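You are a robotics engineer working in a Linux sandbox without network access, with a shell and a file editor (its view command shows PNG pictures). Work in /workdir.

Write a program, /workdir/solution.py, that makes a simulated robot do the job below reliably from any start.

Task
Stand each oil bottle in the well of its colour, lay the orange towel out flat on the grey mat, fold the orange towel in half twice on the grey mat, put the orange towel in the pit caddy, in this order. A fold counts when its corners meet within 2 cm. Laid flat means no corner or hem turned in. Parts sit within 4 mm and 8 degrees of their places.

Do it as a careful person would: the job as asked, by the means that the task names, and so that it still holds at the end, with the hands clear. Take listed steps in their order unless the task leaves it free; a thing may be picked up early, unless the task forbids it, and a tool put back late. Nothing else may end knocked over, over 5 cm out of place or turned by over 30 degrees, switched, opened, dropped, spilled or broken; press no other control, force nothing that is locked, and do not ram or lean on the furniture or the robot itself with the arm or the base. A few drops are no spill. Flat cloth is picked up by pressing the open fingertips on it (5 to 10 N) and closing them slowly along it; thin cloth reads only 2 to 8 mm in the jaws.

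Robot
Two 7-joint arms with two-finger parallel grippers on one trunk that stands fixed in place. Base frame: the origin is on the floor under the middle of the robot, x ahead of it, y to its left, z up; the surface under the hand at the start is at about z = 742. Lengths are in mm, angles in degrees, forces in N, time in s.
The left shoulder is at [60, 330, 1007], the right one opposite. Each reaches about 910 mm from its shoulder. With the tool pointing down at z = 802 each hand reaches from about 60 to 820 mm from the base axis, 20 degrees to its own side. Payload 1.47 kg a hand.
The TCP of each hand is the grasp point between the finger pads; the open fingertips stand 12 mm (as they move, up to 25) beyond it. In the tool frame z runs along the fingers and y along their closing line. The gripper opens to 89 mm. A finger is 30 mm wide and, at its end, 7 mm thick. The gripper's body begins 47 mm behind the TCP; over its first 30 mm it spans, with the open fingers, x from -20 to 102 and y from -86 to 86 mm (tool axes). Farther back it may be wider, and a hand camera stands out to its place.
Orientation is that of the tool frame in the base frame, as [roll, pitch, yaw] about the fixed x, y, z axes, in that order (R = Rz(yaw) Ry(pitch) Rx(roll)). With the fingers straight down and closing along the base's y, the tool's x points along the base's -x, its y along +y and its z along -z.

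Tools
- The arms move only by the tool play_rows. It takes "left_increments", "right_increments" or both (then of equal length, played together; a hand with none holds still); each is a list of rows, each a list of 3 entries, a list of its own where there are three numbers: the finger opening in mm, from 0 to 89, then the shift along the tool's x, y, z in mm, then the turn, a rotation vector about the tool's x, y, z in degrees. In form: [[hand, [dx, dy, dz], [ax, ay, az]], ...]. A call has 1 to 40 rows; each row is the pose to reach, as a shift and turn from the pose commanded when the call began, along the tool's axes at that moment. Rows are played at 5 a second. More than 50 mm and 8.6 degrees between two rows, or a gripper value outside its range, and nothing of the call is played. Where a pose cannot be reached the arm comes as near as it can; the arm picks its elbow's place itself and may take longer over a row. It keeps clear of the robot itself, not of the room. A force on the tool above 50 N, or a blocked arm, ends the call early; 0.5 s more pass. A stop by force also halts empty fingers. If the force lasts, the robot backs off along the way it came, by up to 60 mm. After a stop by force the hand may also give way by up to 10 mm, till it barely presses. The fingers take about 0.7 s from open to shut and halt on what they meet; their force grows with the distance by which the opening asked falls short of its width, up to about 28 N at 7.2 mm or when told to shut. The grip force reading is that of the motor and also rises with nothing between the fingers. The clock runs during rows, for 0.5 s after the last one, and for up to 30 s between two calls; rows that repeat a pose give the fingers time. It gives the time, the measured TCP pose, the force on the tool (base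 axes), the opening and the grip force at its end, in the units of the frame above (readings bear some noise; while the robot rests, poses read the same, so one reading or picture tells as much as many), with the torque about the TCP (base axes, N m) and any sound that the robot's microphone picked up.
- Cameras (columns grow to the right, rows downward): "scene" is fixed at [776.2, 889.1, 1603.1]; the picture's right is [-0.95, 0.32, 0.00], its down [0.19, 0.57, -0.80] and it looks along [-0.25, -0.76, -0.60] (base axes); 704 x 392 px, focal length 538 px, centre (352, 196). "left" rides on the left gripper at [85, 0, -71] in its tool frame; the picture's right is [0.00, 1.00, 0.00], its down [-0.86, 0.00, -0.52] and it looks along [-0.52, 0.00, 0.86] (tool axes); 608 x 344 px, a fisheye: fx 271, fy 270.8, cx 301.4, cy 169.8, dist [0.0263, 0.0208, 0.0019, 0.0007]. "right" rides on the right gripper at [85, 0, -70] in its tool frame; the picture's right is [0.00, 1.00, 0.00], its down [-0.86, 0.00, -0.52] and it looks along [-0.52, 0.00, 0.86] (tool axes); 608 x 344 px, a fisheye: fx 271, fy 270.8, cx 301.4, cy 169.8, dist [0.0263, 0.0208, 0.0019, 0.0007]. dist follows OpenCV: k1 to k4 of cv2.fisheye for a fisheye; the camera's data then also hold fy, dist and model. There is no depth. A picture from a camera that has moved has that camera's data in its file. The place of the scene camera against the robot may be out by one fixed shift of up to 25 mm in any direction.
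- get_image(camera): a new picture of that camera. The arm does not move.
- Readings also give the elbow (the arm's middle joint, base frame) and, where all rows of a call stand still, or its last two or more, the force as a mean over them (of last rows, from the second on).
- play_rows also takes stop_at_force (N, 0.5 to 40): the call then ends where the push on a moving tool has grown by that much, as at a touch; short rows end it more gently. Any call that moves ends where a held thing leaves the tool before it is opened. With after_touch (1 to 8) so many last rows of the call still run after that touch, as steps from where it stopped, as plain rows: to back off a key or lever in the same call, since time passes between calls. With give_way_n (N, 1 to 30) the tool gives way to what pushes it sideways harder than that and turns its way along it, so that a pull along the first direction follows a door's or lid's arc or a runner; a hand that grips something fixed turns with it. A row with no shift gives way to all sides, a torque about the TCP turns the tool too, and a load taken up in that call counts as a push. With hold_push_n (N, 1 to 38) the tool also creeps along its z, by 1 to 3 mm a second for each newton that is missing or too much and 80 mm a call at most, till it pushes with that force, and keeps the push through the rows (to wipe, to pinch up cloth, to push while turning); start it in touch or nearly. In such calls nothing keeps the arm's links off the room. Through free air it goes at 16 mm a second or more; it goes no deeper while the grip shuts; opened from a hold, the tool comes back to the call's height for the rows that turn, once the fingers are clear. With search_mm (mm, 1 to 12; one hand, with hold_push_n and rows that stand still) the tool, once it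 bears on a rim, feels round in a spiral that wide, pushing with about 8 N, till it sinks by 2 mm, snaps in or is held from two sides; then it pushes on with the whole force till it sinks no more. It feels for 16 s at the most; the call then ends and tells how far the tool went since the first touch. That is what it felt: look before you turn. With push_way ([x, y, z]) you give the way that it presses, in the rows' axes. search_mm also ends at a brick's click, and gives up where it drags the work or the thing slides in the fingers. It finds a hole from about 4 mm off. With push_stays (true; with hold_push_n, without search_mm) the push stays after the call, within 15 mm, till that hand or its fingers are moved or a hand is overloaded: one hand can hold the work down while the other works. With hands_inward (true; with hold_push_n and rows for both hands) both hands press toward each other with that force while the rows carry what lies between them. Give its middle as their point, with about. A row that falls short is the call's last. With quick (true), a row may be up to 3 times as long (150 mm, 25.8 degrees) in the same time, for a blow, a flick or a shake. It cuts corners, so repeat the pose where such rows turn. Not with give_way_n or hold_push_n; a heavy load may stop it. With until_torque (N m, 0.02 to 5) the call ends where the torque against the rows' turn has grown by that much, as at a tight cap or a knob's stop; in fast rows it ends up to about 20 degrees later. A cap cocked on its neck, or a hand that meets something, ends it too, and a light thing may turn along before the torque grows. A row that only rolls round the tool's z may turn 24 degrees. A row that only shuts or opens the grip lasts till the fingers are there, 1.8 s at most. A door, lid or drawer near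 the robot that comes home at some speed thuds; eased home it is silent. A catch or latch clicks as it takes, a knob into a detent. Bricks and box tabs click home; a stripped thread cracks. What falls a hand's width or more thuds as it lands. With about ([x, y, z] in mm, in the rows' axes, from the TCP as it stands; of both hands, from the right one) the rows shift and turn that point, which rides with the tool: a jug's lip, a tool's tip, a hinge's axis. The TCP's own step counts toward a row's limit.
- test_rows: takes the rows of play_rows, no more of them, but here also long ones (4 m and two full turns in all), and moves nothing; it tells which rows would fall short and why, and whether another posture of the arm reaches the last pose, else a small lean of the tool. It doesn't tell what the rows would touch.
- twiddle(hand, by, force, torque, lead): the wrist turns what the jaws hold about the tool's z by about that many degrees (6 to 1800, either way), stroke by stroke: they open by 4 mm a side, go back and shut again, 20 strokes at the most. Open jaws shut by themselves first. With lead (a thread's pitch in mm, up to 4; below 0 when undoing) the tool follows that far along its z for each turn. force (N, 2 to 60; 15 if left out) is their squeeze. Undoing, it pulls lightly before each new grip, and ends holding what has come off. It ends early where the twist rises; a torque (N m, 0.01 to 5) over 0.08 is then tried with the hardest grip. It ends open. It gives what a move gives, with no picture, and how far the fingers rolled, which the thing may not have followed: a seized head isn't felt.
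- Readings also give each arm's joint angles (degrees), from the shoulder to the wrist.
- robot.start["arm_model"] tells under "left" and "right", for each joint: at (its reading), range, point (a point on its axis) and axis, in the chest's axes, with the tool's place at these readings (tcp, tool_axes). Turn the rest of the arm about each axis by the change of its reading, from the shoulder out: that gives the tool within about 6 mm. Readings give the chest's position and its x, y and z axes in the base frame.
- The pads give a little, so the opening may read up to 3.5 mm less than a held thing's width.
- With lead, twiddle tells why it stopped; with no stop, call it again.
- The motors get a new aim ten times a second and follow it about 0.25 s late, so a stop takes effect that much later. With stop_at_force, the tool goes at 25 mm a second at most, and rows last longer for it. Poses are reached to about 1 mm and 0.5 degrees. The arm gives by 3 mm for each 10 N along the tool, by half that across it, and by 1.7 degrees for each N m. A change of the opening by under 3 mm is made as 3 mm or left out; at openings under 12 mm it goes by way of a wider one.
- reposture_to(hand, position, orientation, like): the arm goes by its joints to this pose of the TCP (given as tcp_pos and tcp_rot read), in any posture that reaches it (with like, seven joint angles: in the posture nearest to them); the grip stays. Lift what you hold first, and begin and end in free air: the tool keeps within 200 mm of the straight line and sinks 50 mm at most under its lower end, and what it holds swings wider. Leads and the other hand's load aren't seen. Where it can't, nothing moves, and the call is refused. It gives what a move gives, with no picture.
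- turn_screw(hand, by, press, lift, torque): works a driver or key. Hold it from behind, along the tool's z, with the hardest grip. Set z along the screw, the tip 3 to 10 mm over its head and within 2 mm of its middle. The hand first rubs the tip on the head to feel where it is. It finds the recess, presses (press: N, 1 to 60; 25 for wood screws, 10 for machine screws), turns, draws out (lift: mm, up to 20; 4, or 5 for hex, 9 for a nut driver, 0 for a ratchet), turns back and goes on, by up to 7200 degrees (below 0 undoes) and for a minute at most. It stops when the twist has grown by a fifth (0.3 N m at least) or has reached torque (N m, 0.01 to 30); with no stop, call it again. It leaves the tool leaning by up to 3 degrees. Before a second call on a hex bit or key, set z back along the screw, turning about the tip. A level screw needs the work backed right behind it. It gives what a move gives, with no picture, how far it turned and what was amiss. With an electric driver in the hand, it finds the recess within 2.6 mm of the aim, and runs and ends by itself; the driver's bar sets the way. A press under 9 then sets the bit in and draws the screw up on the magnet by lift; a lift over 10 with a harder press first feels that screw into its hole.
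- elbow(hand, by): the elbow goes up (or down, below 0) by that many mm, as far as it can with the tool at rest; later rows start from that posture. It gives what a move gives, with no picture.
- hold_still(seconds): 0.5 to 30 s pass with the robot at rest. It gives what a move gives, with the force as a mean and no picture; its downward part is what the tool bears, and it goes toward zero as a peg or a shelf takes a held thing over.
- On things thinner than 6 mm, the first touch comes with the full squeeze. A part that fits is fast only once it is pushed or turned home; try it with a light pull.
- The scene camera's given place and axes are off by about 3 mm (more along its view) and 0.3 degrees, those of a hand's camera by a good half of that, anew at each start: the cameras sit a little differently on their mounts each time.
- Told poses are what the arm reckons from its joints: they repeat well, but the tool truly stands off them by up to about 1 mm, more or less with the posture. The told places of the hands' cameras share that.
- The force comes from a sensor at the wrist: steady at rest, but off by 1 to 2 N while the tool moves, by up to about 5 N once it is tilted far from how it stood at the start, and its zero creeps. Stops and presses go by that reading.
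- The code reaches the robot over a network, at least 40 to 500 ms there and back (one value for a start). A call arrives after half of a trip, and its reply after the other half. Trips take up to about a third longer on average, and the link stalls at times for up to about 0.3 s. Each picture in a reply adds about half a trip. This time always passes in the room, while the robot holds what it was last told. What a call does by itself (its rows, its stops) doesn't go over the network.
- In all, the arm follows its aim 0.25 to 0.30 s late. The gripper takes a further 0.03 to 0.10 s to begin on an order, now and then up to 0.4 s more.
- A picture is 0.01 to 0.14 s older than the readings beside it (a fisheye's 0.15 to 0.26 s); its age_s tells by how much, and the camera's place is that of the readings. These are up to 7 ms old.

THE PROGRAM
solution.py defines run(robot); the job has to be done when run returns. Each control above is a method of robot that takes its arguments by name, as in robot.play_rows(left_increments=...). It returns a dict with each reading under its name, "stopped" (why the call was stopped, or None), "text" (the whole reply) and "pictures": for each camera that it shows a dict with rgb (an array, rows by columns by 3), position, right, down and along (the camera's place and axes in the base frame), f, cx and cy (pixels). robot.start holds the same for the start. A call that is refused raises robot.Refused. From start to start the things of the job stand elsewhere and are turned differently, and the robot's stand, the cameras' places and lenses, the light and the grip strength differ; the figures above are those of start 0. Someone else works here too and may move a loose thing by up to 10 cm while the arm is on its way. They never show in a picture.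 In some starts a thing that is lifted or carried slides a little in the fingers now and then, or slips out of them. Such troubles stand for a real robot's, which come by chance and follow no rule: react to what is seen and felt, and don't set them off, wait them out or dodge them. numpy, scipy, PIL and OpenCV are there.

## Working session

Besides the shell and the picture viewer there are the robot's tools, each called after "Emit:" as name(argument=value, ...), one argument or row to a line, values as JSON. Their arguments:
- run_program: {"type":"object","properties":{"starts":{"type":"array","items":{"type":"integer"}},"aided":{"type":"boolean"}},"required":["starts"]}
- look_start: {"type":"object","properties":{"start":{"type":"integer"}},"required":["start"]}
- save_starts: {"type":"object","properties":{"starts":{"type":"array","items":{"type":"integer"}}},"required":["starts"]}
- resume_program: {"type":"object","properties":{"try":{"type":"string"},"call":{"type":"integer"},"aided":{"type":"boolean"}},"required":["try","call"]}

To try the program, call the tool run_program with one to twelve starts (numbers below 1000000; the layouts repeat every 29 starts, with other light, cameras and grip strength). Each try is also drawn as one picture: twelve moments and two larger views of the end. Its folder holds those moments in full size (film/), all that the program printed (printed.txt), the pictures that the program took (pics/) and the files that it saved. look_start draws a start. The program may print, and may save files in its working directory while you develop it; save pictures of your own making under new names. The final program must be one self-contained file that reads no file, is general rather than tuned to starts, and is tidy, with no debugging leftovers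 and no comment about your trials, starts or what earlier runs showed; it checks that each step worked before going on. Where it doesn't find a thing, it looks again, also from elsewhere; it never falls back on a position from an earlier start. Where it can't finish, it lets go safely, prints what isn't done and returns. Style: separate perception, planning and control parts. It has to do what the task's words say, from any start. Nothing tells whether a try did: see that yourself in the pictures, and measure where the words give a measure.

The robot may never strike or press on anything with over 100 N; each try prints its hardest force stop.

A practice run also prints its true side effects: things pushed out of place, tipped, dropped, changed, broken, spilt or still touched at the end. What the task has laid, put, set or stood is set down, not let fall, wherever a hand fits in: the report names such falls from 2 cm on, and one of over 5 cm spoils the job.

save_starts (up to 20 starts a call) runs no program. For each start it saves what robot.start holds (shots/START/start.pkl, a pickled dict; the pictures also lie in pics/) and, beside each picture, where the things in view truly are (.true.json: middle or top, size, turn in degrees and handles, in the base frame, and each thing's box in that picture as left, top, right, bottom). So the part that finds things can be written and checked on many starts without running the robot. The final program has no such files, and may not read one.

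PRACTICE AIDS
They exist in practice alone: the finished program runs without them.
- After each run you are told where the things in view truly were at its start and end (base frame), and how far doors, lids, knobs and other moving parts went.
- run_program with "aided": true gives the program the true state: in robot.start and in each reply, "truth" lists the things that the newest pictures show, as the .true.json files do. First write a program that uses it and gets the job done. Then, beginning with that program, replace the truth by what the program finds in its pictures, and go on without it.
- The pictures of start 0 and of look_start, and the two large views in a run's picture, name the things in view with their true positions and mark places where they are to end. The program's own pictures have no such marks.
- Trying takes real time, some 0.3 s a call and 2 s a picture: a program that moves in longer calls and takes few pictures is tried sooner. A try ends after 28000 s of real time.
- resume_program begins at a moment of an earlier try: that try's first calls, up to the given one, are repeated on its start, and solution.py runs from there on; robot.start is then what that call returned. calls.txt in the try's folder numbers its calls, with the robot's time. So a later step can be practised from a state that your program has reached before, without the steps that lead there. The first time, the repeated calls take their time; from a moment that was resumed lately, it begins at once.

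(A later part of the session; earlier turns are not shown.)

```bash
cd /workdir && cat src/b_see.py src/c_plan.py src/d_ctl.py
```

```text
# ======================================================================================
# Perception
# ======================================================================================

def gripper_mask(picture, tool):
    """Pixels that the hand's own fingers and body may cover."""
    half = tool.grip / 2
    reach = TIP - 13.0 * (tool.grip / OPEN) ** 3
    boxes = [((-22, 24), (-70, 70), (-75, -50))]
    for side in (-1, 1):
        boxes.append(((-17, 17), (side * (half - 3), side * (half + 12)), (-25, reach + 3)))
        boxes.append(((-17, 19), (side * (half - 3), side * (half + 24)), (-50, reach - 32)))
    mask = np.zeros(picture["rgb"].shape[:2], np.uint8)
    for xs, ys, zs in boxes:
        points = [(x, y, z) for x in xs for y in np.linspace(*ys, 5) for z in zs]
        pixels = project(picture, tool.pos + rotation(tool).apply(points))
        cv2.fillConvexPoly(mask, cv2.convexHull(np.int32(np.clip(pixels, -2000, 2000))), 1)
    return mask


def sample(picture, points):
    """Colours (0 to 1) at a grid of points, and where the camera really sees them."""
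    pixels = project(picture, points).astype(np.float32)
    columns, rows = pixels[..., 0], pixels[..., 1]
    rgb = cv2.remap(picture["rgb"], columns, rows, cv2.INTER_LINEAR).astype(np.float32) / 255
    seen = cv2.remap(1 - picture["covered"], columns, rows, cv2.INTER_NEAREST) > 0
    seen &= np.hypot(columns - picture["cx"], rows - picture["cy"]) < 1.13 * picture["f"]
    return rgb, seen


class Plan:
    """A picture laid out on a level plane; rows run along x and columns along y."""

    def __init__(self, picture, middle, half, z, step):
        self.step, self.z = step, z
        half = np.broadcast_to(half, 2)
        self.origin = np.asarray(middle, float)[:2] - half
        x, y = np.meshgrid(*[o + np.arange(0, 2 * h + step / 2, step)
                             for o, h in zip(self.origin, half)], indexing="ij")
        self.xy = np.dstack([x, y])
        self.rgb, self.seen = sample(picture, np.dstack([x, y, np.full_like(x, z)]))
        self.hue, self.saturation, self.value = cv2.split(cv2.cvtColor(self.rgb, cv2.COLOR_RGB2HSV))

    def place(self, row, column):
        return self.origin + self.step * np.array([row, column], float)

    def at(self, layer, xy):
        """Values of a layer at places; 0 off the plan."""
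        index = (np.asarray(xy, float).reshape(1, -1, 2) - self.origin) / self.step
        index = index.astype(np.float32)
        values = cv2.remap(np.float32(layer), index[..., 1], index[..., 0], cv2.INTER_LINEAR)
        return values.reshape(np.shape(xy)[:-1])

    def disc(self, radius):
        size = 2 * int(round(radius / self.step)) + 1
        return cv2.getStructuringElement(cv2.MORPH_ELLIPSE, (size, size))

    def coloured(self, colour):
        least = 0.55 if colour == "yellow" else 0.38
        width = 11.0 if colour in ("red", "yellow") else 22.0
        return ((np.abs(wrap(self.hue - HUES[colour])) < width) & (self.saturation > least)
                & (self.value > 0.06) & self.seen)


def circle(radius, count=24):
    return radius * np.array([way(a) for a in np.arange(count) * 360.0 / count])


# -------------------------------------------------------------------- bottles and caddy

Ring = namedtuple("Ring", "xy colour")


def band_kernel(step, inner, outer, facing=0.0, span=180.0):
    """Averages over a ring, or over its arc within `span` of a heading."""
    size = int(np.ceil(outer / step)) + 1
    x, y = np.mgrid[-size:size + 1, -size:size + 1] * step
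    r = np.hypot(x, y)
    kernel = np.clip((outer - r) / step + 0.5, 0, 1) * np.clip((r - inner) / step + 0.5, 0, 1)
    kernel *= np.abs(wrap(np.degrees(np.arctan2(y, x)) - facing)) <= span
    return np.float32(kernel / kernel.sum())


def fit_circle(plan, layer, near, slack, high, low, facing=0.0, span=180.0):
    """The centre round which a layer is high between one pair of radii and low between another,
    and by how much."""
    fit = (cv2.filter2D(layer, -1, band_kernel(plan.step, *high, facing, span))
           - cv2.filter2D(layer, -1, band_kernel(plan.step, *low, facing, span)))
    fit[np.linalg.norm(plan.xy - near, axis=2) > slack] = -1.0
    weight = np.maximum(fit - 0.93 * fit.max(), 0)
    if not weight.any():
        return near, 0.0
    return (plan.xy * weight[..., None]).sum((0, 1)) / weight.sum(), float(fit.max())


def centre_ring(picture, xy):
    """The exact middle of a bright ring round a dark hole that lies near xy."""
    plan = Plan(picture, xy, 24.0, RIM, 0.4)
    value = np.minimum(plan.value, np.percentile(plan.at(plan.value, xy + circle(15.3)), 60))
    return fit_circle(plan, value, xy, 5.0, (14.0, 16.6), (10.0, 12.6))[0]


def miss_of_foot(picture, foot, well, colour):
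    """How far a held bottle, just over its well, has to move to line up with it.

    Its foot and the ring are measured in one picture, so the camera's own errors cancel.
    """
    facing = heading(picture["position"][:2] - well)
    plan = Plan(picture, foot, 30.0, foot[2], 0.3)
    white = plan.rgb.min(2)
    white = np.minimum(white / max(np.median(plan.at(white, foot[:2] + circle(5.0))), 0.05), 0.8)
    foot, edge = fit_circle(plan, white, foot[:2], 10.0, (11.5, 13.0), (13.0, 14.5), facing, 75.0)
    plan = Plan(picture, well, 28.0, RIM, 0.3)
    paint = np.float32(plan.saturation * plan.value * (np.abs(wrap(plan.hue - HUES[colour])) < 25))
    ring, clear = fit_circle(plan, paint, well, 6.0, (15.2, 17.0), (17.0, 18.8), facing, 70.0)
    if edge < 0.15:
        return None
    dbg('   foot',r1(foot),'ring',r1(ring-well),round(edge,2),round(clear,2))
    return (ring if clear > 0.03 else well) - foot + FOOT_HIDDEN * way(facing + 180.0)


def find_rings(picture, middle, half):
    """Empty wells. A ring that glare has bleached comes without a colour."""
    plan = Plan(picture, middle, half, RIM, 1.25)
    shade = np.log(plan.value + 0.04)
    arcs = np.sort([cv2.filter2D(shade, -1, band_kernel(plan.step, 14.0, 16.6, facing, 22.5))
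                    for facing in range(0, 360, 45)], axis=0)
    contrast = arcs[:3].mean(0) - cv2.filter2D(shade, -1, band_kernel(plan.step, -1.0, 11.5))
    contrast *= cv2.erode(np.uint8(plan.seen), plan.disc(12.0))
    peaks = (contrast > 0.6) & (contrast == cv2.dilate(contrast, plan.disc(14.0)))
    masks = {colour: plan.coloured(colour) for colour in HUES}
    rings = []
    for xy in plan.xy[peaks][np.argsort(-contrast[peaks])][:12]:
        xy = centre_ring(picture, xy)
        share = {c: plan.at(mask, xy + circle(15.3)).mean() for c, mask in masks.items()}
        colour = max(share, key=share.get)
        rings.append(Ring(xy, colour if share[colour] > 0.35 else None))
    return rings


def find_standing(picture, middle, half):
    """Places of upright bottles by colour: a coloured cap on a white shoulder."""
    plan = Plan(picture, middle, half, FLOOR + CAP_HEIGHT, 0.8)
    found = {}
    for colour in HUES:
        mask = cv2.morphologyEx(np.uint8(plan.coloured(colour)), cv2.MORPH_CLOSE, plan.disc(1.0))
        mask = cv2.morphologyEx(mask, cv2.MORPH_OPEN, plan.disc(5.5))
        count, labels, stats, _ = cv2.connectedComponentsWithStats(mask)
        palest = 0.33
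        for label in range(1, count):
            if not 170 < stats[label, cv2.CC_STAT_AREA] * plan.step ** 2 < 480:
                continue
            depth = cv2.distanceTransform(np.uint8(labels == label), cv2.DIST_L2, 5)
            depth = cv2.GaussianBlur(depth, (0, 0), 1.5)
            xy = plan.xy[depth > 0.85 * depth.max()].mean(0)
            facing = heading(picture["position"][:2] - xy)
            shoulder = [[*(xy + 12.0 * way(facing + a)), FLOOR + z]
                        for a in (-40, -20, 0, 20, 40) for z in (58.0, 63.0)]
            rgb, _ = sample(picture, np.array([shoulder]))
            tint = np.median(1 - rgb.min(2) / (rgb.max(2) + 1e-3))
            bright = np.median(rgb.max(2)) > 0.5 * plan.at(plan.value, xy + circle(5.0, 8)).mean()
            if tint < palest and bright and plan.at(plan.seen, xy + circle(11.0)).mean() > 0.8:
                palest, found[colour] = tint, xy
    return found


class Caddy(namedtuple("Caddy", "middle row side order")):
    """`middle` is the middle well, `row` the direction in which the wells follow `order`,
    and `side` says whether the tray lies to the left (1) or right (-1) of that direction."""

    @property
    def inward(self):
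        return self.side * left_of(self.row)

    @property
    def tray(self):
        return self.middle + WELLS_TO_TRAY * self.inward

    def well(self, colour):
        return self.middle + (self.order.index(colour) - 2) * WELL_PITCH * self.row

    def outline(self, margin=0.0):
        centre = self.middle + WELLS_TO_MIDDLE * self.inward
        long, short = np.array(CADDY_SIZE) / 2 + margin
        return np.array([centre + a * long * self.inward + b * short * self.row
                         for a, b in ((-1, -1), (-1, 1), (1, 1), (1, -1))])

    def distance(self, xy):
        """How far a place lies outside the caddy; below 0 inside it."""
        return -cv2.pointPolygonTest(np.float32(self.outline()), (float(xy[0]), float(xy[1])), True)


def fit_row(places, indices):
    """Middle and direction of the row of wells through places with known numbers."""
    places, along = np.array(places), (np.array(indices) - 2.0) * WELL_PITCH
    row = unit((along - along.mean()) @ (places - places.mean(0)))
    return places.mean(0) - along.mean() * row, row


def find_row(rings):
    """Five rings in a row at the wells' pitch, in their order."""
    for first, last in combinations(rings, 2):
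        if abs(norm(last.xy - first.xy) - 4 * WELL_PITCH) < 7:
            wanted = np.linspace(first.xy, last.xy, 5)
            row = [min(rings, key=lambda ring: norm(ring.xy - xy)) for xy in wanted]
            if all(norm(ring.xy - xy) < 3.5 for ring, xy in zip(row, wanted)):
                return row
    return None


def read_caddy(picture, row):
    """The caddy from its five empty wells; None if their colours can't be told."""
    named = [ring.colour for ring in row if ring.colour]
    if len(set(named)) < max(4, len(named)):
        return None
    spare = [colour for colour in HUES if colour not in named]
    order = tuple(ring.colour or spare[0] for ring in row)
    middle, direction = fit_row([ring.xy for ring in row], range(5))
    plan = Plan(picture, middle, 280.0, RIM - 10, 2.0)

    def wall_brightness(caddy):
        corners = caddy.outline(-3.0)
        walls = np.concatenate([np.linspace(corners[a], corners[b], 30)[6:]
                                for a, b in ((0, 3), (1, 2))])
        seen = plan.at(plan.seen, walls) > 0.9
        return np.median(plan.at(plan.value, walls)[seen]) if seen.sum() > 8 else 1.0

    return min((Caddy(middle, direction, side, order) for side in (1, -1)), key=wall_brightness)


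def refit_caddy(caddy, rings, bottles):
    """A known caddy's new place, from its empty wells and the bottles in the others."""
    marks = [(ring.xy, ring.colour) for ring in rings] + [(xy, c) for c, xy in bottles.items()]
    named = [(xy, caddy.order.index(colour)) for xy, colour in marks if colour]
    trials = [caddy]
    for (a, i), (b, j) in combinations(named, 2):
        if i != j and abs(norm(a - b) - abs(i - j) * WELL_PITCH) < 5:
            middle, row = fit_row([a, b], [i, j])
            trials.append(caddy._replace(middle=middle, row=row))
    best = []
    for trial in trials:
        hits = {}
        for xy, colour in marks:
            for index, name in enumerate(caddy.order):
                if colour in (name, None) and norm(xy - trial.well(name)) < 5:
                    hits.setdefault(index, xy)
        if len(hits) > len(best):
            best = hits
    if len(best) < 3:
        return None
    middle, row = fit_row(list(best.values()), list(best))
    return caddy._replace(middle=middle, row=row)


# ======================================================================================
# Planning
# ======================================================================================

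def bearing(hand, xy):
    """Heading from a hand's shoulder to a place."""
    return heading(np.asarray(xy)[:2] - SHOULDER[hand][:2])


def roll(hand, pose):
    """About the angle of the wrist's last joint; 0 with the camera away from the shoulder."""
    return wrap(pose.yaw - bearing(hand, pose.pos))


def wrist_of(hand, pose):
    """The way from the shoulder to the wrist, and the tool's z."""
    axis = rotation(pose).apply([0.0, 0.0, 1.0])
    return pose.pos - WRIST_TO_TCP * axis - SHOULDER[hand], axis


def stretch(hand, pose):
    """How far the arm has to reach for a pose."""
    wrist, axis = wrist_of(hand, pose)
    return float(np.hypot(wrist @ axis, norm(np.cross(wrist, axis)) - WRIST_OFFSET))


def strain(hand, pose):
    """By how much the wrist is too far from the shoulder or too near to it."""
    return max(stretch(hand, pose) - EASY_STRETCH, ELBOW_ROOM - norm(wrist_of(hand, pose)[0][:2]), 0.0)


def easiest(hand, poses):
    """The first of some poses that doesn't strain the arm, or else the one that does so least."""
    strained = []
    for pose in poses:
        if not strain(hand, pose):
            return pose
        strained.append(pose)
    return min(strained, key=lambda pose: strain(hand, pose))


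def within_reach(hand, pose):
    """Brings the fingertips to a pose's place, swung out or in just as far as the arm needs."""
    outward = way(bearing(hand, pose.pos))
    return easiest(hand, (by_fingertip(pose._replace(lean=pose.lean + extra * outward))
                          for extra in sorted(range(-36, 61, 3), key=abs)))


def drawn_in(hand, pose, limit=FULL_STRETCH):
    """The pose, moved toward the shoulder just as far as the arm needs."""
    inward = -way(bearing(hand, pose.pos))
    while stretch(hand, pose) > limit:
        pose = shifted(pose, 3.0 * inward)
    return pose


def view_pose(hand, xy, height, yaw=None):
    """Puts the hand's camera over a place on the table, or as nearly over it as it gets."""
    outward = bearing(hand, xy)
    yaw = outward if yaw is None else yaw

    def tilted(extra):
        pose = pose_at(xy, TABLE, yaw, OPEN, CLEAR_VIEW * way(yaw) + extra * way(outward))
        ray = rotation(pose).apply([*way(CLEAR_VIEW) @ [[0.0, 0.0, 1.0], [-1.0, 0.0, 0.0]]])
        return pose._replace(pos=pose.pos + ray * height / ray[2] - rotation(pose).apply(CAMERA_IN_TOOL))

    return drawn_in(hand, easiest(hand, map(tilted, sorted(range(-20, 50, 2), key=abs))), EASY_STRETCH)


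def rest_pose(hand):
    return pose_at((520.0, 400.0) if hand == "left" else (400.0, -450.0), 1080.0, 0.0, OPEN)


def blend(hand, a, b, share):
    """The pose part of the way from a to b; the wrist never rolls through its far side."""
    turn = roll(hand, b) - roll(hand, a) + wrap(bearing(hand, b.pos) - bearing(hand, a.pos))
    return Pose(a.pos + (b.pos - a.pos) * share, a.yaw + turn * share,
                a.lean + (b.lean - a.lean) * share, a.grip + (b.grip - a.grip) * share)


def rows_needed(hand, a, b, step):
    turn = blend(hand, a, b, 1.0).yaw - a.yaw
    slant = np.radians(max(norm(a.lean), norm(b.lean)))
    angle = np.hypot(turn, norm(b.lean - a.lean)) * (1 + 0.35 * slant)
    return int(np.ceil(max(norm(b.pos - a.pos) / step, angle / 7.8, 1.0)))


# ------------------------------------------------------------------------------ bottles

Grip = namedtuple("Grip", "depth height width opening release turns pitches")
Grip.__doc__ = """Where a bottle is held: how far beyond the TCP and how high over its foot; its width there;
the openings for taking and leaving it; and the yaws against the row and the pitches that fit at a well."""
BY_BODY = Grip(0.0, 66.0, 26.0, 46.0, 42.0, (0.0, 180.0), range(0, 21, 5))
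BY_CAP = Grip(17.0, 80.0, 18.0, 38.0, 26.0, (90.0, -90.0), range(15, 41, 5))
OVER_BOTTLES = BOTTLE_HEIGHT + 8.0      # lift that takes a held bottle over the others


class BottleGrasp(namedtuple("BottleGrasp", "grip pitch pick_yaw place_yaw")):
    def pose(self, xy, yaw, lift, opening):
        """The pose of the left hand round an upright bottle that is `lift` above the caddy's floor."""
        z = FLOOR + self.grip.height + lift + (0.1 * self.pitch if self.grip is BY_BODY else 0.0)
        pose = pose_at(xy, z, yaw, opening, self.pitch * way(yaw))
        return pose._replace(pos=pose.pos - rotation(pose).apply([0.0, 0.0, self.grip.depth]))


def finger_room(xy, yaw, opening, others):
    """The clearance between open fingers round a bottle and other upright bottles."""
    offsets = np.abs((np.reshape(others, (-1, 2)) - xy) @ np.transpose([way(yaw), left_of(way(yaw))]))
    beyond = (offsets - [15.0, opening / 2 + 12.0]).clip(0)
    return np.linalg.norm(beyond, axis=1).min(initial=99.0) - BOTTLE_RADIUS


def plan_bottle(caddy, bottle, colour, others):
    """The most upright way to carry a bottle to its well.

    Fingers round its body have to close across the row, to pass the bottles beside it. Where the
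    arm doesn't reach the row in that way, they hold the cap and close along the row.
    """
    well, options = caddy.well(colour), []
    for grip in (BY_BODY, BY_CAP):
        for pitch, turn, skew, aside in product(grip.pitches, grip.turns, (0, -10, 10), (0, -30, 30, -60, 60, 90)):
            yaw = heading(caddy.row) + turn + skew
            grasp = BottleGrasp(grip, pitch, (bearing("left", bottle) if pitch else yaw) + aside, yaw)
            poses = grasp.pose(bottle, grasp.pick_yaw, OVER_BOTTLES, 0.0), grasp.pose(well, yaw, OVER_BOTTLES, 0.0)
            need, wrist = max(stretch("left", pose) for pose in poses), max(abs(roll("left", pose)) for pose in poses)
            cost = (pitch + 0.7 * abs(skew) + 0.05 * (wrist + abs(aside)) + 0.5 * max(wrist - 110.0, 0.0)
                    + 0.2 * max(need - EASY_STRETCH, 0.0) + 5.0 * max(need - FULL_STRETCH, 0.0) + 15.0 * (grip is BY_CAP)
                    + 4.0 * max(3.0 - finger_room(bottle, grasp.pick_yaw, grip.opening, others), 0.0))
            options.append((cost, grasp))
    return min(options, key=lambda entry: entry[0])[1]
# ======================================================================================
# Control
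# ======================================================================================

class Arms:
    """Plays poses on the robot and keeps its latest readings."""

    def __init__(self, robot):
        self.robot = robot
        self.reading = robot.start
        self.grip = {hand: 0.0 if robot.start[hand + "_grasp_force"] > 10 else self.width(hand)
                     for hand in HANDS}

    def turn(self, hand):
        return Rotation.from_euler("xyz", self.reading[hand + "_tcp_rot"], degrees=True)

    def pose(self, hand):
        return pose_from(self.reading[hand + "_tcp_pos"], self.turn(hand), self.grip[hand])

    def width(self, hand):
        return float(self.reading[hand + "_gripper_width"])

    def force(self, hand):
        return np.array(self.reading[hand + "_force"], float)

    def play(self, rows, **options):
        """One call: `rows` holds, for each row, the poses by hand. True if it ran to its end."""
        for hand in rows[0]:
            back, start = self.turn(hand).inv(), self.pose(hand).pos
            options[hand + "_increments"] = [
                [float(np.clip(row[hand].grip, 0.0, OPEN)),
                 back.apply(row[hand].pos - start).tolist(),
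                 (back * rotation(row[hand])).as_rotvec(degrees=True).tolist()] for row in rows]
        self.reading = self.robot.play_rows(**options)
        self.grip.update({hand: pose.grip for hand, pose in rows[-1].items()})
        return not self.reading["stopped"]

    def move(self, goals, step=45.0, least=1, rest=0, **options):
        """Takes hands through poses, in step with each other. True if nothing stopped them.

        `goals` gives a pose or a list of poses by hand, `step` the longest row, `least` the
        fewest rows from one pose to the next, and `rest` the rows of standing still at the end.
        """
        goals = {hand: [goal] if isinstance(goal, Pose) else list(goal)
                 for hand, goal in goals.items()}
        legs = [{hand: poses[min(i, len(poses) - 1)] for hand, poses in goals.items()}
                for i in range(max(map(len, goals.values())))]
        for _ in range(8):
            start, rows, leg_of_row = {hand: self.pose(hand) for hand in goals}, [], []
            for number, leg in enumerate(legs):
                count = max(least, *(rows_needed(h, start[h], leg[h], step) for h in leg))
                rows += [{h: blend(h, start[h], leg[h], k / count) for h in leg}
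                         for k in range(1, count + 1)]
                leg_of_row += [number] * count
                start = leg
            if len(rows) <= 40:
                return self.play((rows + rows[-1:] * rest)[:40], **options)
            if not self.play(rows[:40], **options):
                break
            legs = legs[leg_of_row[40]:]
        return False

    def travel(self, goals, rest=0):
        """Takes hands to poses through free air, each keeping out of the other's way."""
        legs = plan_travel({hand: self.pose(hand) for hand in HANDS}, goals)
        for leg in legs:
            self.move(leg, rest=rest if leg is legs[-1] else 0)
        for hand, goal in goals.items():
            if goal.pos[2] > TABLE + 220.0:
                self.straighten(hand)

    def shift(self, hands, xy=(0.0, 0.0), z=0.0, **options):
        return self.move({hand: shifted(self.pose(hand), xy, z) for hand in hands}, **options)

    def set_grip(self, hands, grip, least=1, **options):
        return self.move({hand: self.pose(hand)._replace(grip=grip) for hand in hands},
                         least=least, **options)

    def wait(self, seconds):
        self.reading = self.robot.hold_still(seconds=seconds)

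    def unwind(self, hand, pose):
        """Goes to a pose by the joints, ending with the elbow up and the wrist unwound."""
        side = -1.0 if hand == "left" else 1.0
        like = [side * bearing(hand, pose.pos), 10, 0, 100, 0, 80, -side * roll(hand, pose)]
        try:
            self.reading = self.robot.reposture_to(
                hand=hand, position=pose.pos.tolist(), like=like,
                orientation=rotation(pose).as_euler("xyz", degrees=True).tolist())
        except self.robot.Refused:
            self.move({hand: pose})

    def straighten(self, hand):
        """Unwinds an arm, in free air, whose elbow has wandered aside or whose joints have turned over."""
        pose, joints = self.pose(hand), self.reading[hand + "_joint angles"]
        swung = joints[0] - (-1.0 if hand == "left" else 1.0) * heading(wrist_of(hand, pose)[0])
        if abs(wrap(swung)) > 10.0 or abs(joints[2]) > 20.0:
            self.unwind(hand, pose)

    def picture(self, hand):
        picture = dict(self.robot.get_image(camera=hand)["pictures"][hand])
        for key in ("position", "right", "down", "along"):
            picture[key] = np.array(picture[key], float)
        picture["rgb"] = np.ascontiguousarray(picture["rgb"], np.uint8)
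        picture["covered"] = gripper_mask(picture, self.pose(hand)._replace(grip=self.width(hand)))
        return picture

    def look(self, hand, pose):
        """Goes to a pose, lets the picture catch up, and takes it."""
        self.travel({hand: pose}, rest=2)
        return self.picture(hand)
```

```bash
cd /workdir && cat src/e_towel.py src/c_plan3.py; cat dev/x3.py dev/x5.py dev/e75.py dev/hook.py
```

```text
class Setback(Exception):
    """A step went wrong, and the towel has to be spread anew."""


class Towel:
    """Spreads the towel on the mat, folds it twice and puts it in the caddy."""

    def __init__(self, arms, bottles):
        self.arms, self.bottles = arms, bottles
        self.mat = None
        self.cloth = None

    @property
    def room(self):
        return Room(self.bottles.caddy, self.mat)

    def find_mat(self):
        self.arms.move({"left": rest_pose("left")})
        for xy in ((560.0, -230.0), (560.0, -80.0), (480.0, -380.0)):
            self.mat = find_mat(self.arms.look("right", view_pose("right", xy, 470.0, 0.0)), xy)
            if self.mat:
                return
        raise GiveUp("the mat was not found")

    def view(self, xy, height, z, turn=0.0):
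        hand, other = HANDS if self.mat.side(xy) > 170.0 else HANDS[::-1]
        yaw = heading(self.mat.out) + (turn if hand == "right" else -turn)
        pose = view_pose(hand, xy + (0.0 if turn else 0.09 * height) * way(yaw), height, yaw)
        self.arms.travel({hand: pose, other: rest_pose(other)}, rest=2)
        return find_towel(self.arms.picture(hand), xy, z)

    def look(self, xy, height=480.0, z=TABLE + 4.0):
        """Finds the whole towel: near xy if it is there, else on the mat or beside it."""
        places = [xy] + [self.mat.place(*p) for p in ((200.0, 0.0), (100.0, 400.0), (150.0, 250.0))]
        for xy in places:
            cloth = self.view(xy, height, z)
            for more, turn in ((40.0, 0.0), (60.0, 90.0)):
                if cloth and not cloth.whole:
                    cloth = self.view(cloth.middle, height + more, z, turn)
            if cloth and cloth.whole:
                self.cloth = cloth
                return cloth
            height = 480.0
        raise GiveUp("the towel was not found")

    def held(self, hand):
        return self.arms.grip[hand] == 0.0 and self.arms.width(hand) > 1.5

    def pinch(self, pinches, force=7.0):
        """Presses the open fingertips on the cloth and shuts them. True if all hands hold it."""
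        arms = self.arms
        poses = {hand: pinch.pose for hand, pinch in pinches.items()}
        arms.travel({**{hand: rest_pose(hand) for hand in HANDS}, **approach(pinches)})
        arms.move({hand: shifted(pose, z=60.0) for hand, pose in poses.items()})
        for hand, pose in poses.items():
            arms.move({hand: shifted(pose, z=-12.0)}, step=5.0, stop_at_force=2.5)
        arms.move({hand: arms.pose(hand) for hand in poses}, least=5, hold_push_n=force)
        shut = {hand: pinch.shut(arms.pose(hand)) for hand, pinch in pinches.items()}
        for _ in range(4):
            if not arms.move(shut, least=9 // max(map(len, shut.values())) + 1, hold_push_n=force):
                arms.grip.update({hand: arms.width(hand) for hand in shut})
                shut = {hand: poses[-1:] for hand, poses in shut.items()}
            elif max(map(arms.width, shut)) > 25.0:
                force = max(force / 2, 3.0)
                shut = {hand: [shifted(arms.pose(hand), z=1.0)._replace(grip=0.0)] for hand in shut}
            else:
                break
        if all(self.held(hand) and arms.width(hand) < 30.0 for hand in pinches):
            return True
        self.let_go(list(pinches))
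        return False

    def carry(self, legs, step=20.0):
        """Moves the towel leg by leg, and makes sure after each that it is still held."""
        for leg in legs:
            for _ in range(3):
                arrived = self.arms.move(leg, step=step)
                if not all(self.held(hand) for hand in leg):
                    raise Setback("the towel slipped")
                if arrived:
                    break

    def let_go(self, hands, opening=56.0):
        self.arms.set_grip(hands, opening, least=3)
        self.arms.move({hand: drawn_in(hand, shifted(self.arms.pose(hand), z=150.0)) for hand in hands}, step=25.0)

    def poses(self):
        return {hand: self.arms.pose(hand) for hand in HANDS}

    def hang(self, slant):
        """Lifts the towel to the mat's front and draws it taut; returns the pair of hands."""
        self.carry(plan_lift(self.mat, self.poses(), slant), step=30.0)
        pair, front = pair_of(self.poses(), slant), middle_of(self.poses())
        if pair.span < 395.0:
            self.arms.move(pair._replace(span=400.0).at(front, CARRY), step=3.0, stop_at_force=2.0)
        if not all(map(self.held, HANDS)):
            raise Setback("the towel slipped")
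        return pair._replace(span=max(pair_of(self.poses()).span - 6.0, pair.span), out=heading(self.mat.out))

    def trail(self, pair):
        """Lays the hanging towel away from the robot, so that its free end comes to lie near."""
        legs = plan_trail(self.room, pair)
        self.carry(legs)
        self.let_go(HANDS)
        return (middle_of(legs[0]) + 2 * middle_of(legs[-1])) / 3

    def draw(self):
        """Lays down whatever one hand still holds, drawn out long."""
        holding = sorted(filter(self.held, HANDS), key=self.arms.width)[:1]
        free = [hand for hand in HANDS if hand not in holding]
        self.arms.set_grip(free, 56.0, least=3)
        self.arms.move({hand: drawn_in(hand, shifted(self.arms.pose(hand), z=60.0)) for hand in free})
        self.arms.travel({hand: rest_pose(hand) for hand in free})
        for hand in holding:
            with suppress(Setback):
                self.carry(plan_draw(self.mat, hand, self.arms.pose(hand)), step=25.0)
            self.let_go([hand])
        return self.mat.place(110.0, 20.0)

    def lay(self, pair, length, width):
        """Lays the towel that hangs by a hem flat, toward the robot."""
        legs, middle = plan_lay(self.room, pair, length, width)
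        self.carry(legs[:1], step=30.0)
        self.arms.wait(1.0)
        self.carry(legs[1:])
        self.smooth_out(pair, legs[-1])
        return middle

    def smooth_out(self, pair, poses):
        """Opens the hands on the hem that they have laid, each toward its own corner."""
        wider = pair._replace(span=pair.span + 36.0).at(middle_of(poses), fingertip(poses["left"])[2])
        self.arms.move({hand: pose._replace(grip=44.0) for hand, pose in wider.items()}, least=6)
        self.let_go(HANDS, 44.0)

    def put_down(self, hem, lengthwise, beyond):
        """Lifts what both hands have pinched and lays it down in the way that suits the hold."""
        pair = self.hang(0.0 if hem else TRAIL_SLANT)
        if pair.span < 140.0:
            return self.draw(), pair
        if hem and pair.span < 240.0:
            return self.lay(pair, TOWEL_LENGTH, TOWEL_WIDTH), pair
        if beyond and (215.0 if lengthwise else WIDE_HOLD) < pair.span < DIAGONAL_HOLD:
            return self.lay(pair._replace(slant=10.0), TOWEL_WIDTH, TOWEL_LENGTH), pair
        return self.trail(pair), pair

    def fetch(self):
        """Takes the towel out of the tray and draws it out on the mat."""
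        pinches = plan_fetch(self.bottles.caddy, self.cloth)
        if self.pinch(pinches, 5.0):
            pose = pinches["left"].pose
            self.arms.move({"left": within_reach("left", pose_at(pose.pos, TABLE + 460.0, pose.yaw, 0.0))}, step=25.0)
            return self.draw()
        return self.cloth.middle

    def spread(self, xy):
        """Lifts the towel by its tips and lays it down again, till it lies flat and ready for folding."""
        inset, last, best, stale, hem = 18.0, None, 0.0, 0, None
        for _ in range(ROUNDS):
            cloth = self.look(xy)
            dbg('SPREAD', DBG.n, round(cloth.spread, 2))
            if cloth.is_flat() and lies_ready(self.room, cloth):
                return
            if self.bottles.caddy.distance(cloth.middle) < 0.0:
                xy = self.fetch()
                continue
            best, stale = (cloth.spread, 0) if cloth.spread > best + 0.05 else (best, stale + 1)
            hem = None if hem and cloth.spread < 0.8 else plan_hem(self.room, cloth)
            pinches = hem or stale < 5 and plan_tips(self.room, cloth, inset, last and last._replace(stale=stale))
            if not pinches:
                pinches, best = plan_tip(self.room, cloth, inset), 0.0
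            if not self.pinch(pinches):
                xy, inset = cloth.middle, min(inset + 8.0, 42.0)
                continue
            inset = 18.0
            try:
                if len(pinches) == 1:
                    xy, last = self.draw(), None
                    continue
                left, right = (fingertip(pose)[:2] for pose in self.poses().values())
                xy, pair = self.put_down(hem, cloth.lengthwise(left, right) > 0.7,
                                         left_of(right - left) @ (cloth.middle - left) > 0.0)
                last = Hold(np.array([fingertip(pose)[:2] for pose in self.poses().values()]), pair.span, 0)
            except Setback:
                dbg('SLIP')
                xy, last = self.draw(), None
        raise GiveUp("the towel could not be laid flat")

    def take(self, pinches, force):
        if not self.pinch(pinches, force):
            raise Setback("the pinch missed the towel")

    def fold_across(self):
        """Lifts the towel by the middles of its long hems and lays it down doubled."""
        self.take(plan_halving(self.room, self.cloth), 7.0)
        up, down = plan_doubling(self.room, self.poses())
        self.carry(up)
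        self.arms.wait(1.0)
        self.carry(down, step=15.0)
        self.let_go(HANDS, 30.0)
        self.look(middle_of(down[-1]) + TOWEL_LENGTH / 4 * self.mat.out, 330.0, TABLE + 6.0)

    def fold_along(self):
        """Turns the right edge of the doubled towel over onto the left one."""
        box = self.cloth.box(self.mat.out)
        near, far = self.cloth.corners(box)[1:3]
        out = unit(far - near)
        pinch, legs = plan_turnover(far + MARGIN * left_of(out), out)
        self.take({"right": pinch}, 12.0)
        P['w2'] = self.arms.width('right')
        self.carry(legs, step=12.0)
        self.arms.move({"right": plan_release(self.arms.pose("right"), 30.0)}, step=8.0, least=5)
        self.arms.shift(["right"], z=120.0)
        self.look(box.place(0.0, box.width / 4), 260.0, TABLE + 12.0)

    def stow(self, middle, ahead):
        """Takes the packet by its four corners and lays it in the tray."""
        arms = self.arms
        corner, out = self.cloth.stack(self.mat.out)
        cost, pinch = corner_pinch(self.room, corner, out)
        if cost > 12.0:
            raise Setback("the hand has no room at the towel's corner")
        turn = wrap(pinch.pose.yaw - heading(pinch.inward))
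        self.take({"left": pinch}, 12.0)
        P['w3'] = self.arms.width('left')
        self.carry(plan_raising(corner, out, turn), step=15.0)
        legs = plan_lowering(middle, ahead, turn)
        self.carry(legs[:1])
        arms.wait(1.0)
        self.carry(legs[1:], step=12.0)
        arms.move({"left": shifted(arms.pose("left"), 13.0 * ahead)._replace(grip=38.0)}, least=6, rest=2)
        arms.shift(["left"], z=50.0, step=12.0)
        arms.move({"left": drawn_in("left", shifted(arms.pose("left"), z=100.0))})


# ----------------------------------------------------------------------- folding the towel

def lies_ready(room, cloth):
    """Whether the flat towel lies lengthwise on the mat, where the hands can fold it."""
    box = cloth.box(room.mat.out)
    return (box.depth > box.width and box.out @ room.mat.out > 0.97 and room.mat.margin(cloth.outline) > 3.0
            and plan_halving(room, cloth) is not None)


def plan_halving(room, cloth):
    """Pinches that raise a ridge across the middle of the flat towel."""
    box = cloth.box(room.mat.out)
    corners = cloth.corners(box)
    middle, across = corners.mean(0), unit(3.0 * unit(corners[3] - corners[2]) + left_of(box.out))
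    options = []
    for hand, side in zip(HANDS, (1.0, -1.0)):
        xy = middle + side * (cloth.reach(middle, side * across) - 22.0) * across
        pinches = (pinch_at(hand, xy, heading(across) + turn, 44.0) for turn in (0.0, 180.0))
        options.append([(awkwardness(room, hand, pinch.pose), pinch) for pinch in pinches])
    plans = [(cost + more, {"left": a, "right": b}) for (cost, a), (more, b) in product(*options)
             if max(cost, more) < 6.0 and gap_between({"left": a.pose, "right": b.pose}) > 18.0]
    return min(plans, key=lambda entry: entry[0])[1] if plans else None


def plan_doubling(room, poses):
    """Legs that lift the ridge till both halves hang, and legs that lay them down together.

    In the bend of the second fold the inner layer gains on the outer one. The left hand leans
    as the halves touch down; that shifts the upper half to the left, and so shares out that gain.
    """
    mat, pair, (far, side) = room.mat, pair_of(poses), packet_place(room)
    legs = []
    for depth, z, share in ((200.0, 198.0, 1.0), (160.0, 153.0, 1.0), (100.0, 98.0, 0.7), (20.0, 25.0, 0.2), (0.0, 8.0, 0.0)):
        legs.append({hand: within_reach(hand, pose_at(
            mat.place(far - PACKET[0] + 15.0 + depth, side + sign * pair.span / 2), TABLE + z,
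            heading(mat.out) + pair.yaws[hand], 0.0, share * lean * mat.out))
            for hand, sign, lean in (("left", 1.0, P['lean1']), ("right", -1.0, 0.0))})
    return [pair.at(middle_of(poses), TABLE + 208.0), legs[0]], legs[1:]


def edge_pinch(xy, inward, bite, tilt, scoop, turn, tip=0.0):
    """A pinch on all layers of an edge, with one finger beside it and one `bite` inside it.
    The hand leans inward by `tilt`, and along the edge by `tip`."""
    opening, lean = bite + BESIDE, tilt * inward + tip * left_of(inward)
    pose = pose_at(xy + (bite - opening / 2) * inward, TABLE, heading(inward) + turn, opening, lean)
    return EdgePinch(by_fingertip(pose), inward, scoop)


def plan_turnover(corner, out):
    """The right hand's pinch on the doubled towel's right edge, which ends at `corner`, and the
    legs that roll that edge over to the left one.

    The hand stays low and leans far: the curved cloth is stiff enough to carry its corners.
    """
    over, bite = left_of(out), P['bite2']
    start, end = corner - P['back2'] * out, P['end2'] - bite
    pinch = edge_pinch(start, over, bite, P['tilt2'], P['scoop2'], -90.0)
    stops = ((bite + 4.0, 22.0, 10.0), (bite + 8.0, 40.0, 45.0), (bite + 30.0, 52.0, 62.0), (bite + 70.0, 58.0, 62.0),
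             (end - 70.0, 54.0, 58.0), (end - 20.0, 44.0, 48.0), (end, 32.0, 42.0))
    return pinch, [{"right": by_fingertip(pose_at(start + along * over + P['skew2'] * along / end * out, TABLE + z, pinch.pose.yaw, 0.0, -lean * over))}
                   for along, z, lean in stops]


def plan_release(pose, opening):
    """Poses in which a leaning hand raises its upper finger and draws the lower one from under an edge."""
    aside = -unit(pose.lean)
    closing = rotation(pose).apply([0.0, 1.0, 0.0])
    opened = pose._replace(pos=pose.pos + (opening / 2 - 6.0) * np.sign(closing[2]) * closing, grip=opening)
    return [opened, shifted(opened, 40.0 * aside, 14.0)]


def corner_pinch(room, corner, out):
    """The left hand's pinch on the packet's far edge, next to the place where the four corners meet."""
    pinches = (edge_pinch(corner - P['aside3'] * left_of(out), -out, P['bite3'], P['tilt3'], P['scoop3'], turn, tip)
               for turn, tip in product((90.0, -90.0), (0.0, 4.0, 8.0)))
    turn = heading(room.caddy.inward) - heading(out)

    def cost(pinch):
        stowed = pose_at(room.caddy.tray + 50.0 * room.caddy.inward, TABLE, pinch.pose.yaw + turn, 0.0)
        poses = [pinch.pose] + pinch.shut(shifted(pinch.pose, z=6.0))
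        return (max(awkwardness(room, "left", pose) for pose in poses) + abs(pinch.pose.lean @ left_of(out)) / 4.0
                + max(abs(roll("left", stowed)) - 135.0, 0.0) / 10.0)

    return min(((cost(pinch), pinch) for pinch in pinches), key=lambda entry: entry[0])


def packet_place(room):
    """Depth and side of a place for the doubled towel's far edge at which the hands have room to
    fold it again and to pick it up."""
    mat = room.mat

    def cost(place):
        far, side = place
        pinch, legs = plan_turnover(mat.place(far, side - TOWEL_WIDTH / 2), mat.out)
        folding = [pinch.pose] + [leg["right"] for leg in legs[-3:]] + plan_release(legs[-1]["right"], 30.0)
        folding += [pose_at(mat.place(far - PACKET[0] + 15.0, side - 105.0), TABLE + 30.0, 0.0, 0.0)]
        taking = corner_pinch(room, mat.place(far + 6.0, side + TOWEL_WIDTH / 2 + 15.0), mat.out)[0]
        return (max(awkwardness(room, "right", pose) for pose in folding) + taking
                + abs(side - 40.0) / 100.0 + abs(FRONT + PACKET[0] - far) / 100.0)

    sides = np.arange(clear_side(room, FRONT, PACKET[0] + 30.0, TOWEL_WIDTH + 20.0), -96.0, -10.0)
    return min(product(PACKET[0] + FRONT + np.array([0.0, -22.0, 22.0]), sides), key=cost)


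# ----------------------------------------------------------------------- stowing the towel

def over_packet(corner, out, turn, stops):
    """Legs of the left hand, which holds the packet by a corner, over the packet's place."""
    grip = corner - (P['bite3'] + 2.0) * out - P['aside3'] * left_of(out)
    return [{"left": within_reach("left", pose_at(grip - back * way(heading(out) + 17.0), TABLE + z,
                                                  heading(-out) + turn, 0.0, -lean * out))} for back, z, lean in stops]


def plan_raising(corner, out, turn):
    """Legs that peel the packet off the mat, till it hangs higher than the bottles."""
    lean = P['tilt3'] + P['scoop3']
    return over_packet(corner, out, turn, ((10.0, 70.0, lean), (50.0, 135.0, 14.0), (115.0, 240.0, 0.0), (115.0, 335.0, 0.0)))


def plan_lowering(middle, out, turn):
    """Legs that lay the hanging packet round a place, with the hand ending near its far left corner."""
    z, drag = P['z3'], P['drag3']
    return over_packet(middle + PACKET / 2 @ [out, left_of(out)], out, turn, (
        (115.0, 335.0, 0.0), (125.0, 202.0, 0.0), (122.0, 177.0, 0.0), (88.0, 120.0, 0.0),
        (45.0 + drag / 2, 72.0, 0.0), (12.0 + drag, z + 12.0, 0.0), (0.0, z, 0.0)))


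def plan_fetch(caddy, cloth):
    """A pinch for the left hand on a towel that lies in the tray, clear of the walls and the bottles."""
    axes = np.array([caddy.inward, left_of(caddy.inward)])
    inside = cloth.outline + 45.0 * np.array([unit(cloth.middle - xy) for xy in cloth.outline])
    offsets = (inside - caddy.tray) @ axes.T
    best = offsets[np.linalg.norm(offsets - [60.0, 30.0], axis=1).argmin()]
    xy = caddy.tray + np.clip(best, [-10.0, -45.0], [70.0, 45.0]) @ axes
    pinches = (pinch_at("left", xy, heading(caddy.inward) + turn, 36.0) for turn in (0.0, 90.0, -90.0, 180.0))
    return {"left": min(pinches, key=lambda pinch: abs(roll("left", pinch.pose)))}
ROUNDS=30; INSET=np.array([6.,8.])
P=dict(lean1=65.,bite2=52.,tilt2=8.,back2=97.,end2=265.,scoop2=8.,skew2=0.,bite3=48.,aside3=31.,tilt3=11.,scoop3=8.,z3=22.,drag3=0.)
def cs(): return np.array(true('orange towel')['own_corners'],float)
def iv(v): return '(%s)'%','.join('%d'%round(x) for x in v)
def size(T,out=None):
    box=T.cloth.box(T.mat.out if out is None else out); return f'[{DBG.n}] {box.depth:.0f}x{box.width:.0f}'
def setup(robot,caddy,mat):
    A=Arms(robot); B=Bottles(A); T=Towel(A,B); T.mat=Mat(np.array(mat,float),way(0.))
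    inward=way(caddy[2]+90.); row=-left_of(inward)
    B.caddy=Caddy(np.array(caddy[:2])-WELLS_TO_MIDDLE*inward,row,1,('green','yellow','red','blue','purple'))
    return A,B,T
def offs(ids,out):
    c=cs()[ids]; return (c[:,:2]-c[0,:2])@np.array([out,left_of(out)]).T
def stack(ids,out=way(0.)):
    c=cs()[ids]; e=offs(ids,out); dbg('IDS',DBG.n,ids)
    return ' '.join(n+iv(v) for n,v in zip('BCD',e[1:]))+f" max {max(norm((a-b)[:2]) for a,b in combinations(c,2)):.0f}"
def order():
    c=cs(); o=sorted(range(4),key=lambda i:c[i,0]); a,d=sorted(o[:2],key=lambda i:-c[i,1]); b,cc=sorted(o[2:],key=lambda i:-c[i,1]); return [a,b,cc,d]
def order2():
    c=cs(); o=sorted(range(4),key=lambda i:-c[i,1]); a,b=sorted(o[:2],key=lambda i:c[i,2]); d,cc=sorted(o[2:],key=lambda i:c[i,2]); return [a,b,cc,d]
import json
REC=open('rec.txt','w')
def rec(kind,**k):
    print(json.dumps(dict(kind=kind,n=DBG.n,**{a:(np.round(b,1).tolist() if isinstance(b,(np.ndarray,float,np.floating)) else b) for a,b in k.items()},P=P)),file=REC,flush=True)
def worst(ids): return max(norm((a-b)[:2]) for a,b in combinations(cs()[ids],2))
def closeups(A,T,out):
    try: corner,out=T.cloth.stack(out)
    except Exception: return
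    A.travel({'right':rest_pose('right')})
    A.look('left',view_pose('left',corner+(10*out+10*left_of(out)),200.))
def run(robot):
    rng=np.random.default_rng(int(abs(robot.start['left_tcp_pos'][0]*10+robot.start['right_tcp_pos'][1]*1000)))
    A=Arms(robot)
    A.unwind('right',rest_pose('right')); A.unwind('left',rest_pose('left'))
    B=Bottles(A); B.stand_all()
    T=Towel(A,B); T.find_mat(); xy=T.mat.place(100.,400.)
    n0=DBG.n; T.spread(xy); ids=order(); rec('flat',ids=ids,c=cs()[ids],pics=DBG.n-n0,t=A.reading['time'])
    try:
        T.fold_across(); rec('one',ids=ids,c=cs()[ids]); T.fold_along(); rec('two',ids=ids,c=cs()[ids]); print('F%.0f'%worst(ids),end=' ')
        closeups(A,T,T.mat.out); rec('close',ids=ids,c=cs()[ids])
        home=T.cloth.box(T.mat.out).middle
        for k in (0,2):
            if worst(ids)>35: break
            P.update(bite3=float(rng.choice([47,53])),z3=float(rng.choice([18,25])),drag3=float(rng.choice([0,12])))
            before=cs()[ids]; out0=T.cloth.box(T.mat.out).out
            if k<2:
                T.stow(home-[4,0],T.mat.out); T.look(home,260.,TABLE+12); out=T.cloth.box(T.mat.out).out
            else:
                cad=B.caddy; T.stow(cad.tray,cad.inward)
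                T.cloth=find_towel(A.look('left',view_pose('left',cad.tray,280.)),cad.tray,TABLE+14); out=T.cloth.box(cad.inward).out
            rec('stow',k=k,ids=ids,before=before,out0=np.array(heading(out0)),out=np.array(heading(out)),c=cs()[ids]); print('S%.0f'%worst(ids),end=' ')
            closeups(A,T,out); rec('close',ids=ids,c=cs()[ids])
    except Setback as e: print('setback',e,end=' '); rec('setback'); xy=T.draw()


# ---- development hook (not part of the final program)
import pickle as _pk
class DBG: n=0; truth={}; log=open('log.txt','w')
def dbg(*a): print(*a,file=DBG.log,flush=True)
def true(name,top=False): return DBG.truth.get((name,top))
def r1(v): return np.round(np.asarray(v,float),1).tolist()
class _Robot:
    def __init__(s,r):
        s._r=r; s.start=r.start; s.Refused=r.Refused
        DBG.truth.update({(t['name'],'top' in t):t for t in r.start.get('truth') or []})
    def get_image(s,**k):
        x=s._r.get_image(**k); s.t=x.get('truth') or []
        DBG.truth.update({(t['name'],'top' in t):t for t in s.t}); return x
    def __getattr__(s,n):
        f=getattr(s._r,n)
        def g(**k):
            x=f(**k); hs=[h for h in HANDS if h+'_increments' in k or k.get('hand')==h]
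            o={a:b for a,b in k.items() if 'increments' not in a and a not in('position','orientation','like','hand')}
            dbg(f"   . {x['time']} {n[:4]}",*[f"{h[0]}{len(k.get(h+'_increments',[]))} {r1(x[h+'_tcp_pos'])} F{x[h+'_force']} w{x[h+'_gripper_width']}/{x[h+'_grasp_force']} q{np.round(x[h+'_joint angles']).astype(int).tolist()} e{np.int32(x[h+'_elbow']).tolist()}" for h in hs],o or '',(x['stopped'] or '').replace('the commanded pose','')[:150],('|'+x['text'][-400:] if 'search_mm' in k else ''),*[l for l in x['text'].splitlines() if 'sound' in l or 'thud' in l or 'short' in l])
            return x
        return g
_pic=Arms.picture
def _picture(self,hand):
    p=_pic(self,hand); DBG.n+=1
    _pk.dump({'pic':p,'truth':self.robot.t,'tool':tuple(self.pose(hand)),'hand':hand,'width':self.width(hand)},open(f'v_{DBG.n:02d}_{hand}.pkl','wb'))
    t=[t for t in self.robot.t if t['name']=='orange towel']
    dbg(f'pic {DBG.n} {hand}',*([np.int32(t[0]['own_corners']).tolist(),t[0]['lies_open']] if t else []))
    return p
Arms.picture=_picture
_play=Arms.play
def _p(self,rows,**o):
    ok=_play(self,rows,**o)
    for h,q in rows[-1].items():
        e=self.pose(h).pos-q.pos; a=np.degrees((self.turn(h).inv()*rotation(q)).magnitude())
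        if ok and not o and (norm(e)>8 or a>3): dbg('   !! off',h,r1(e),round(a,1),'stretch',round(stretch(h,q)),'roll',round(roll(h,q)))
    return ok
Arms.play=_p
_run=run
def run(robot): _run(_Robot(robot))
```

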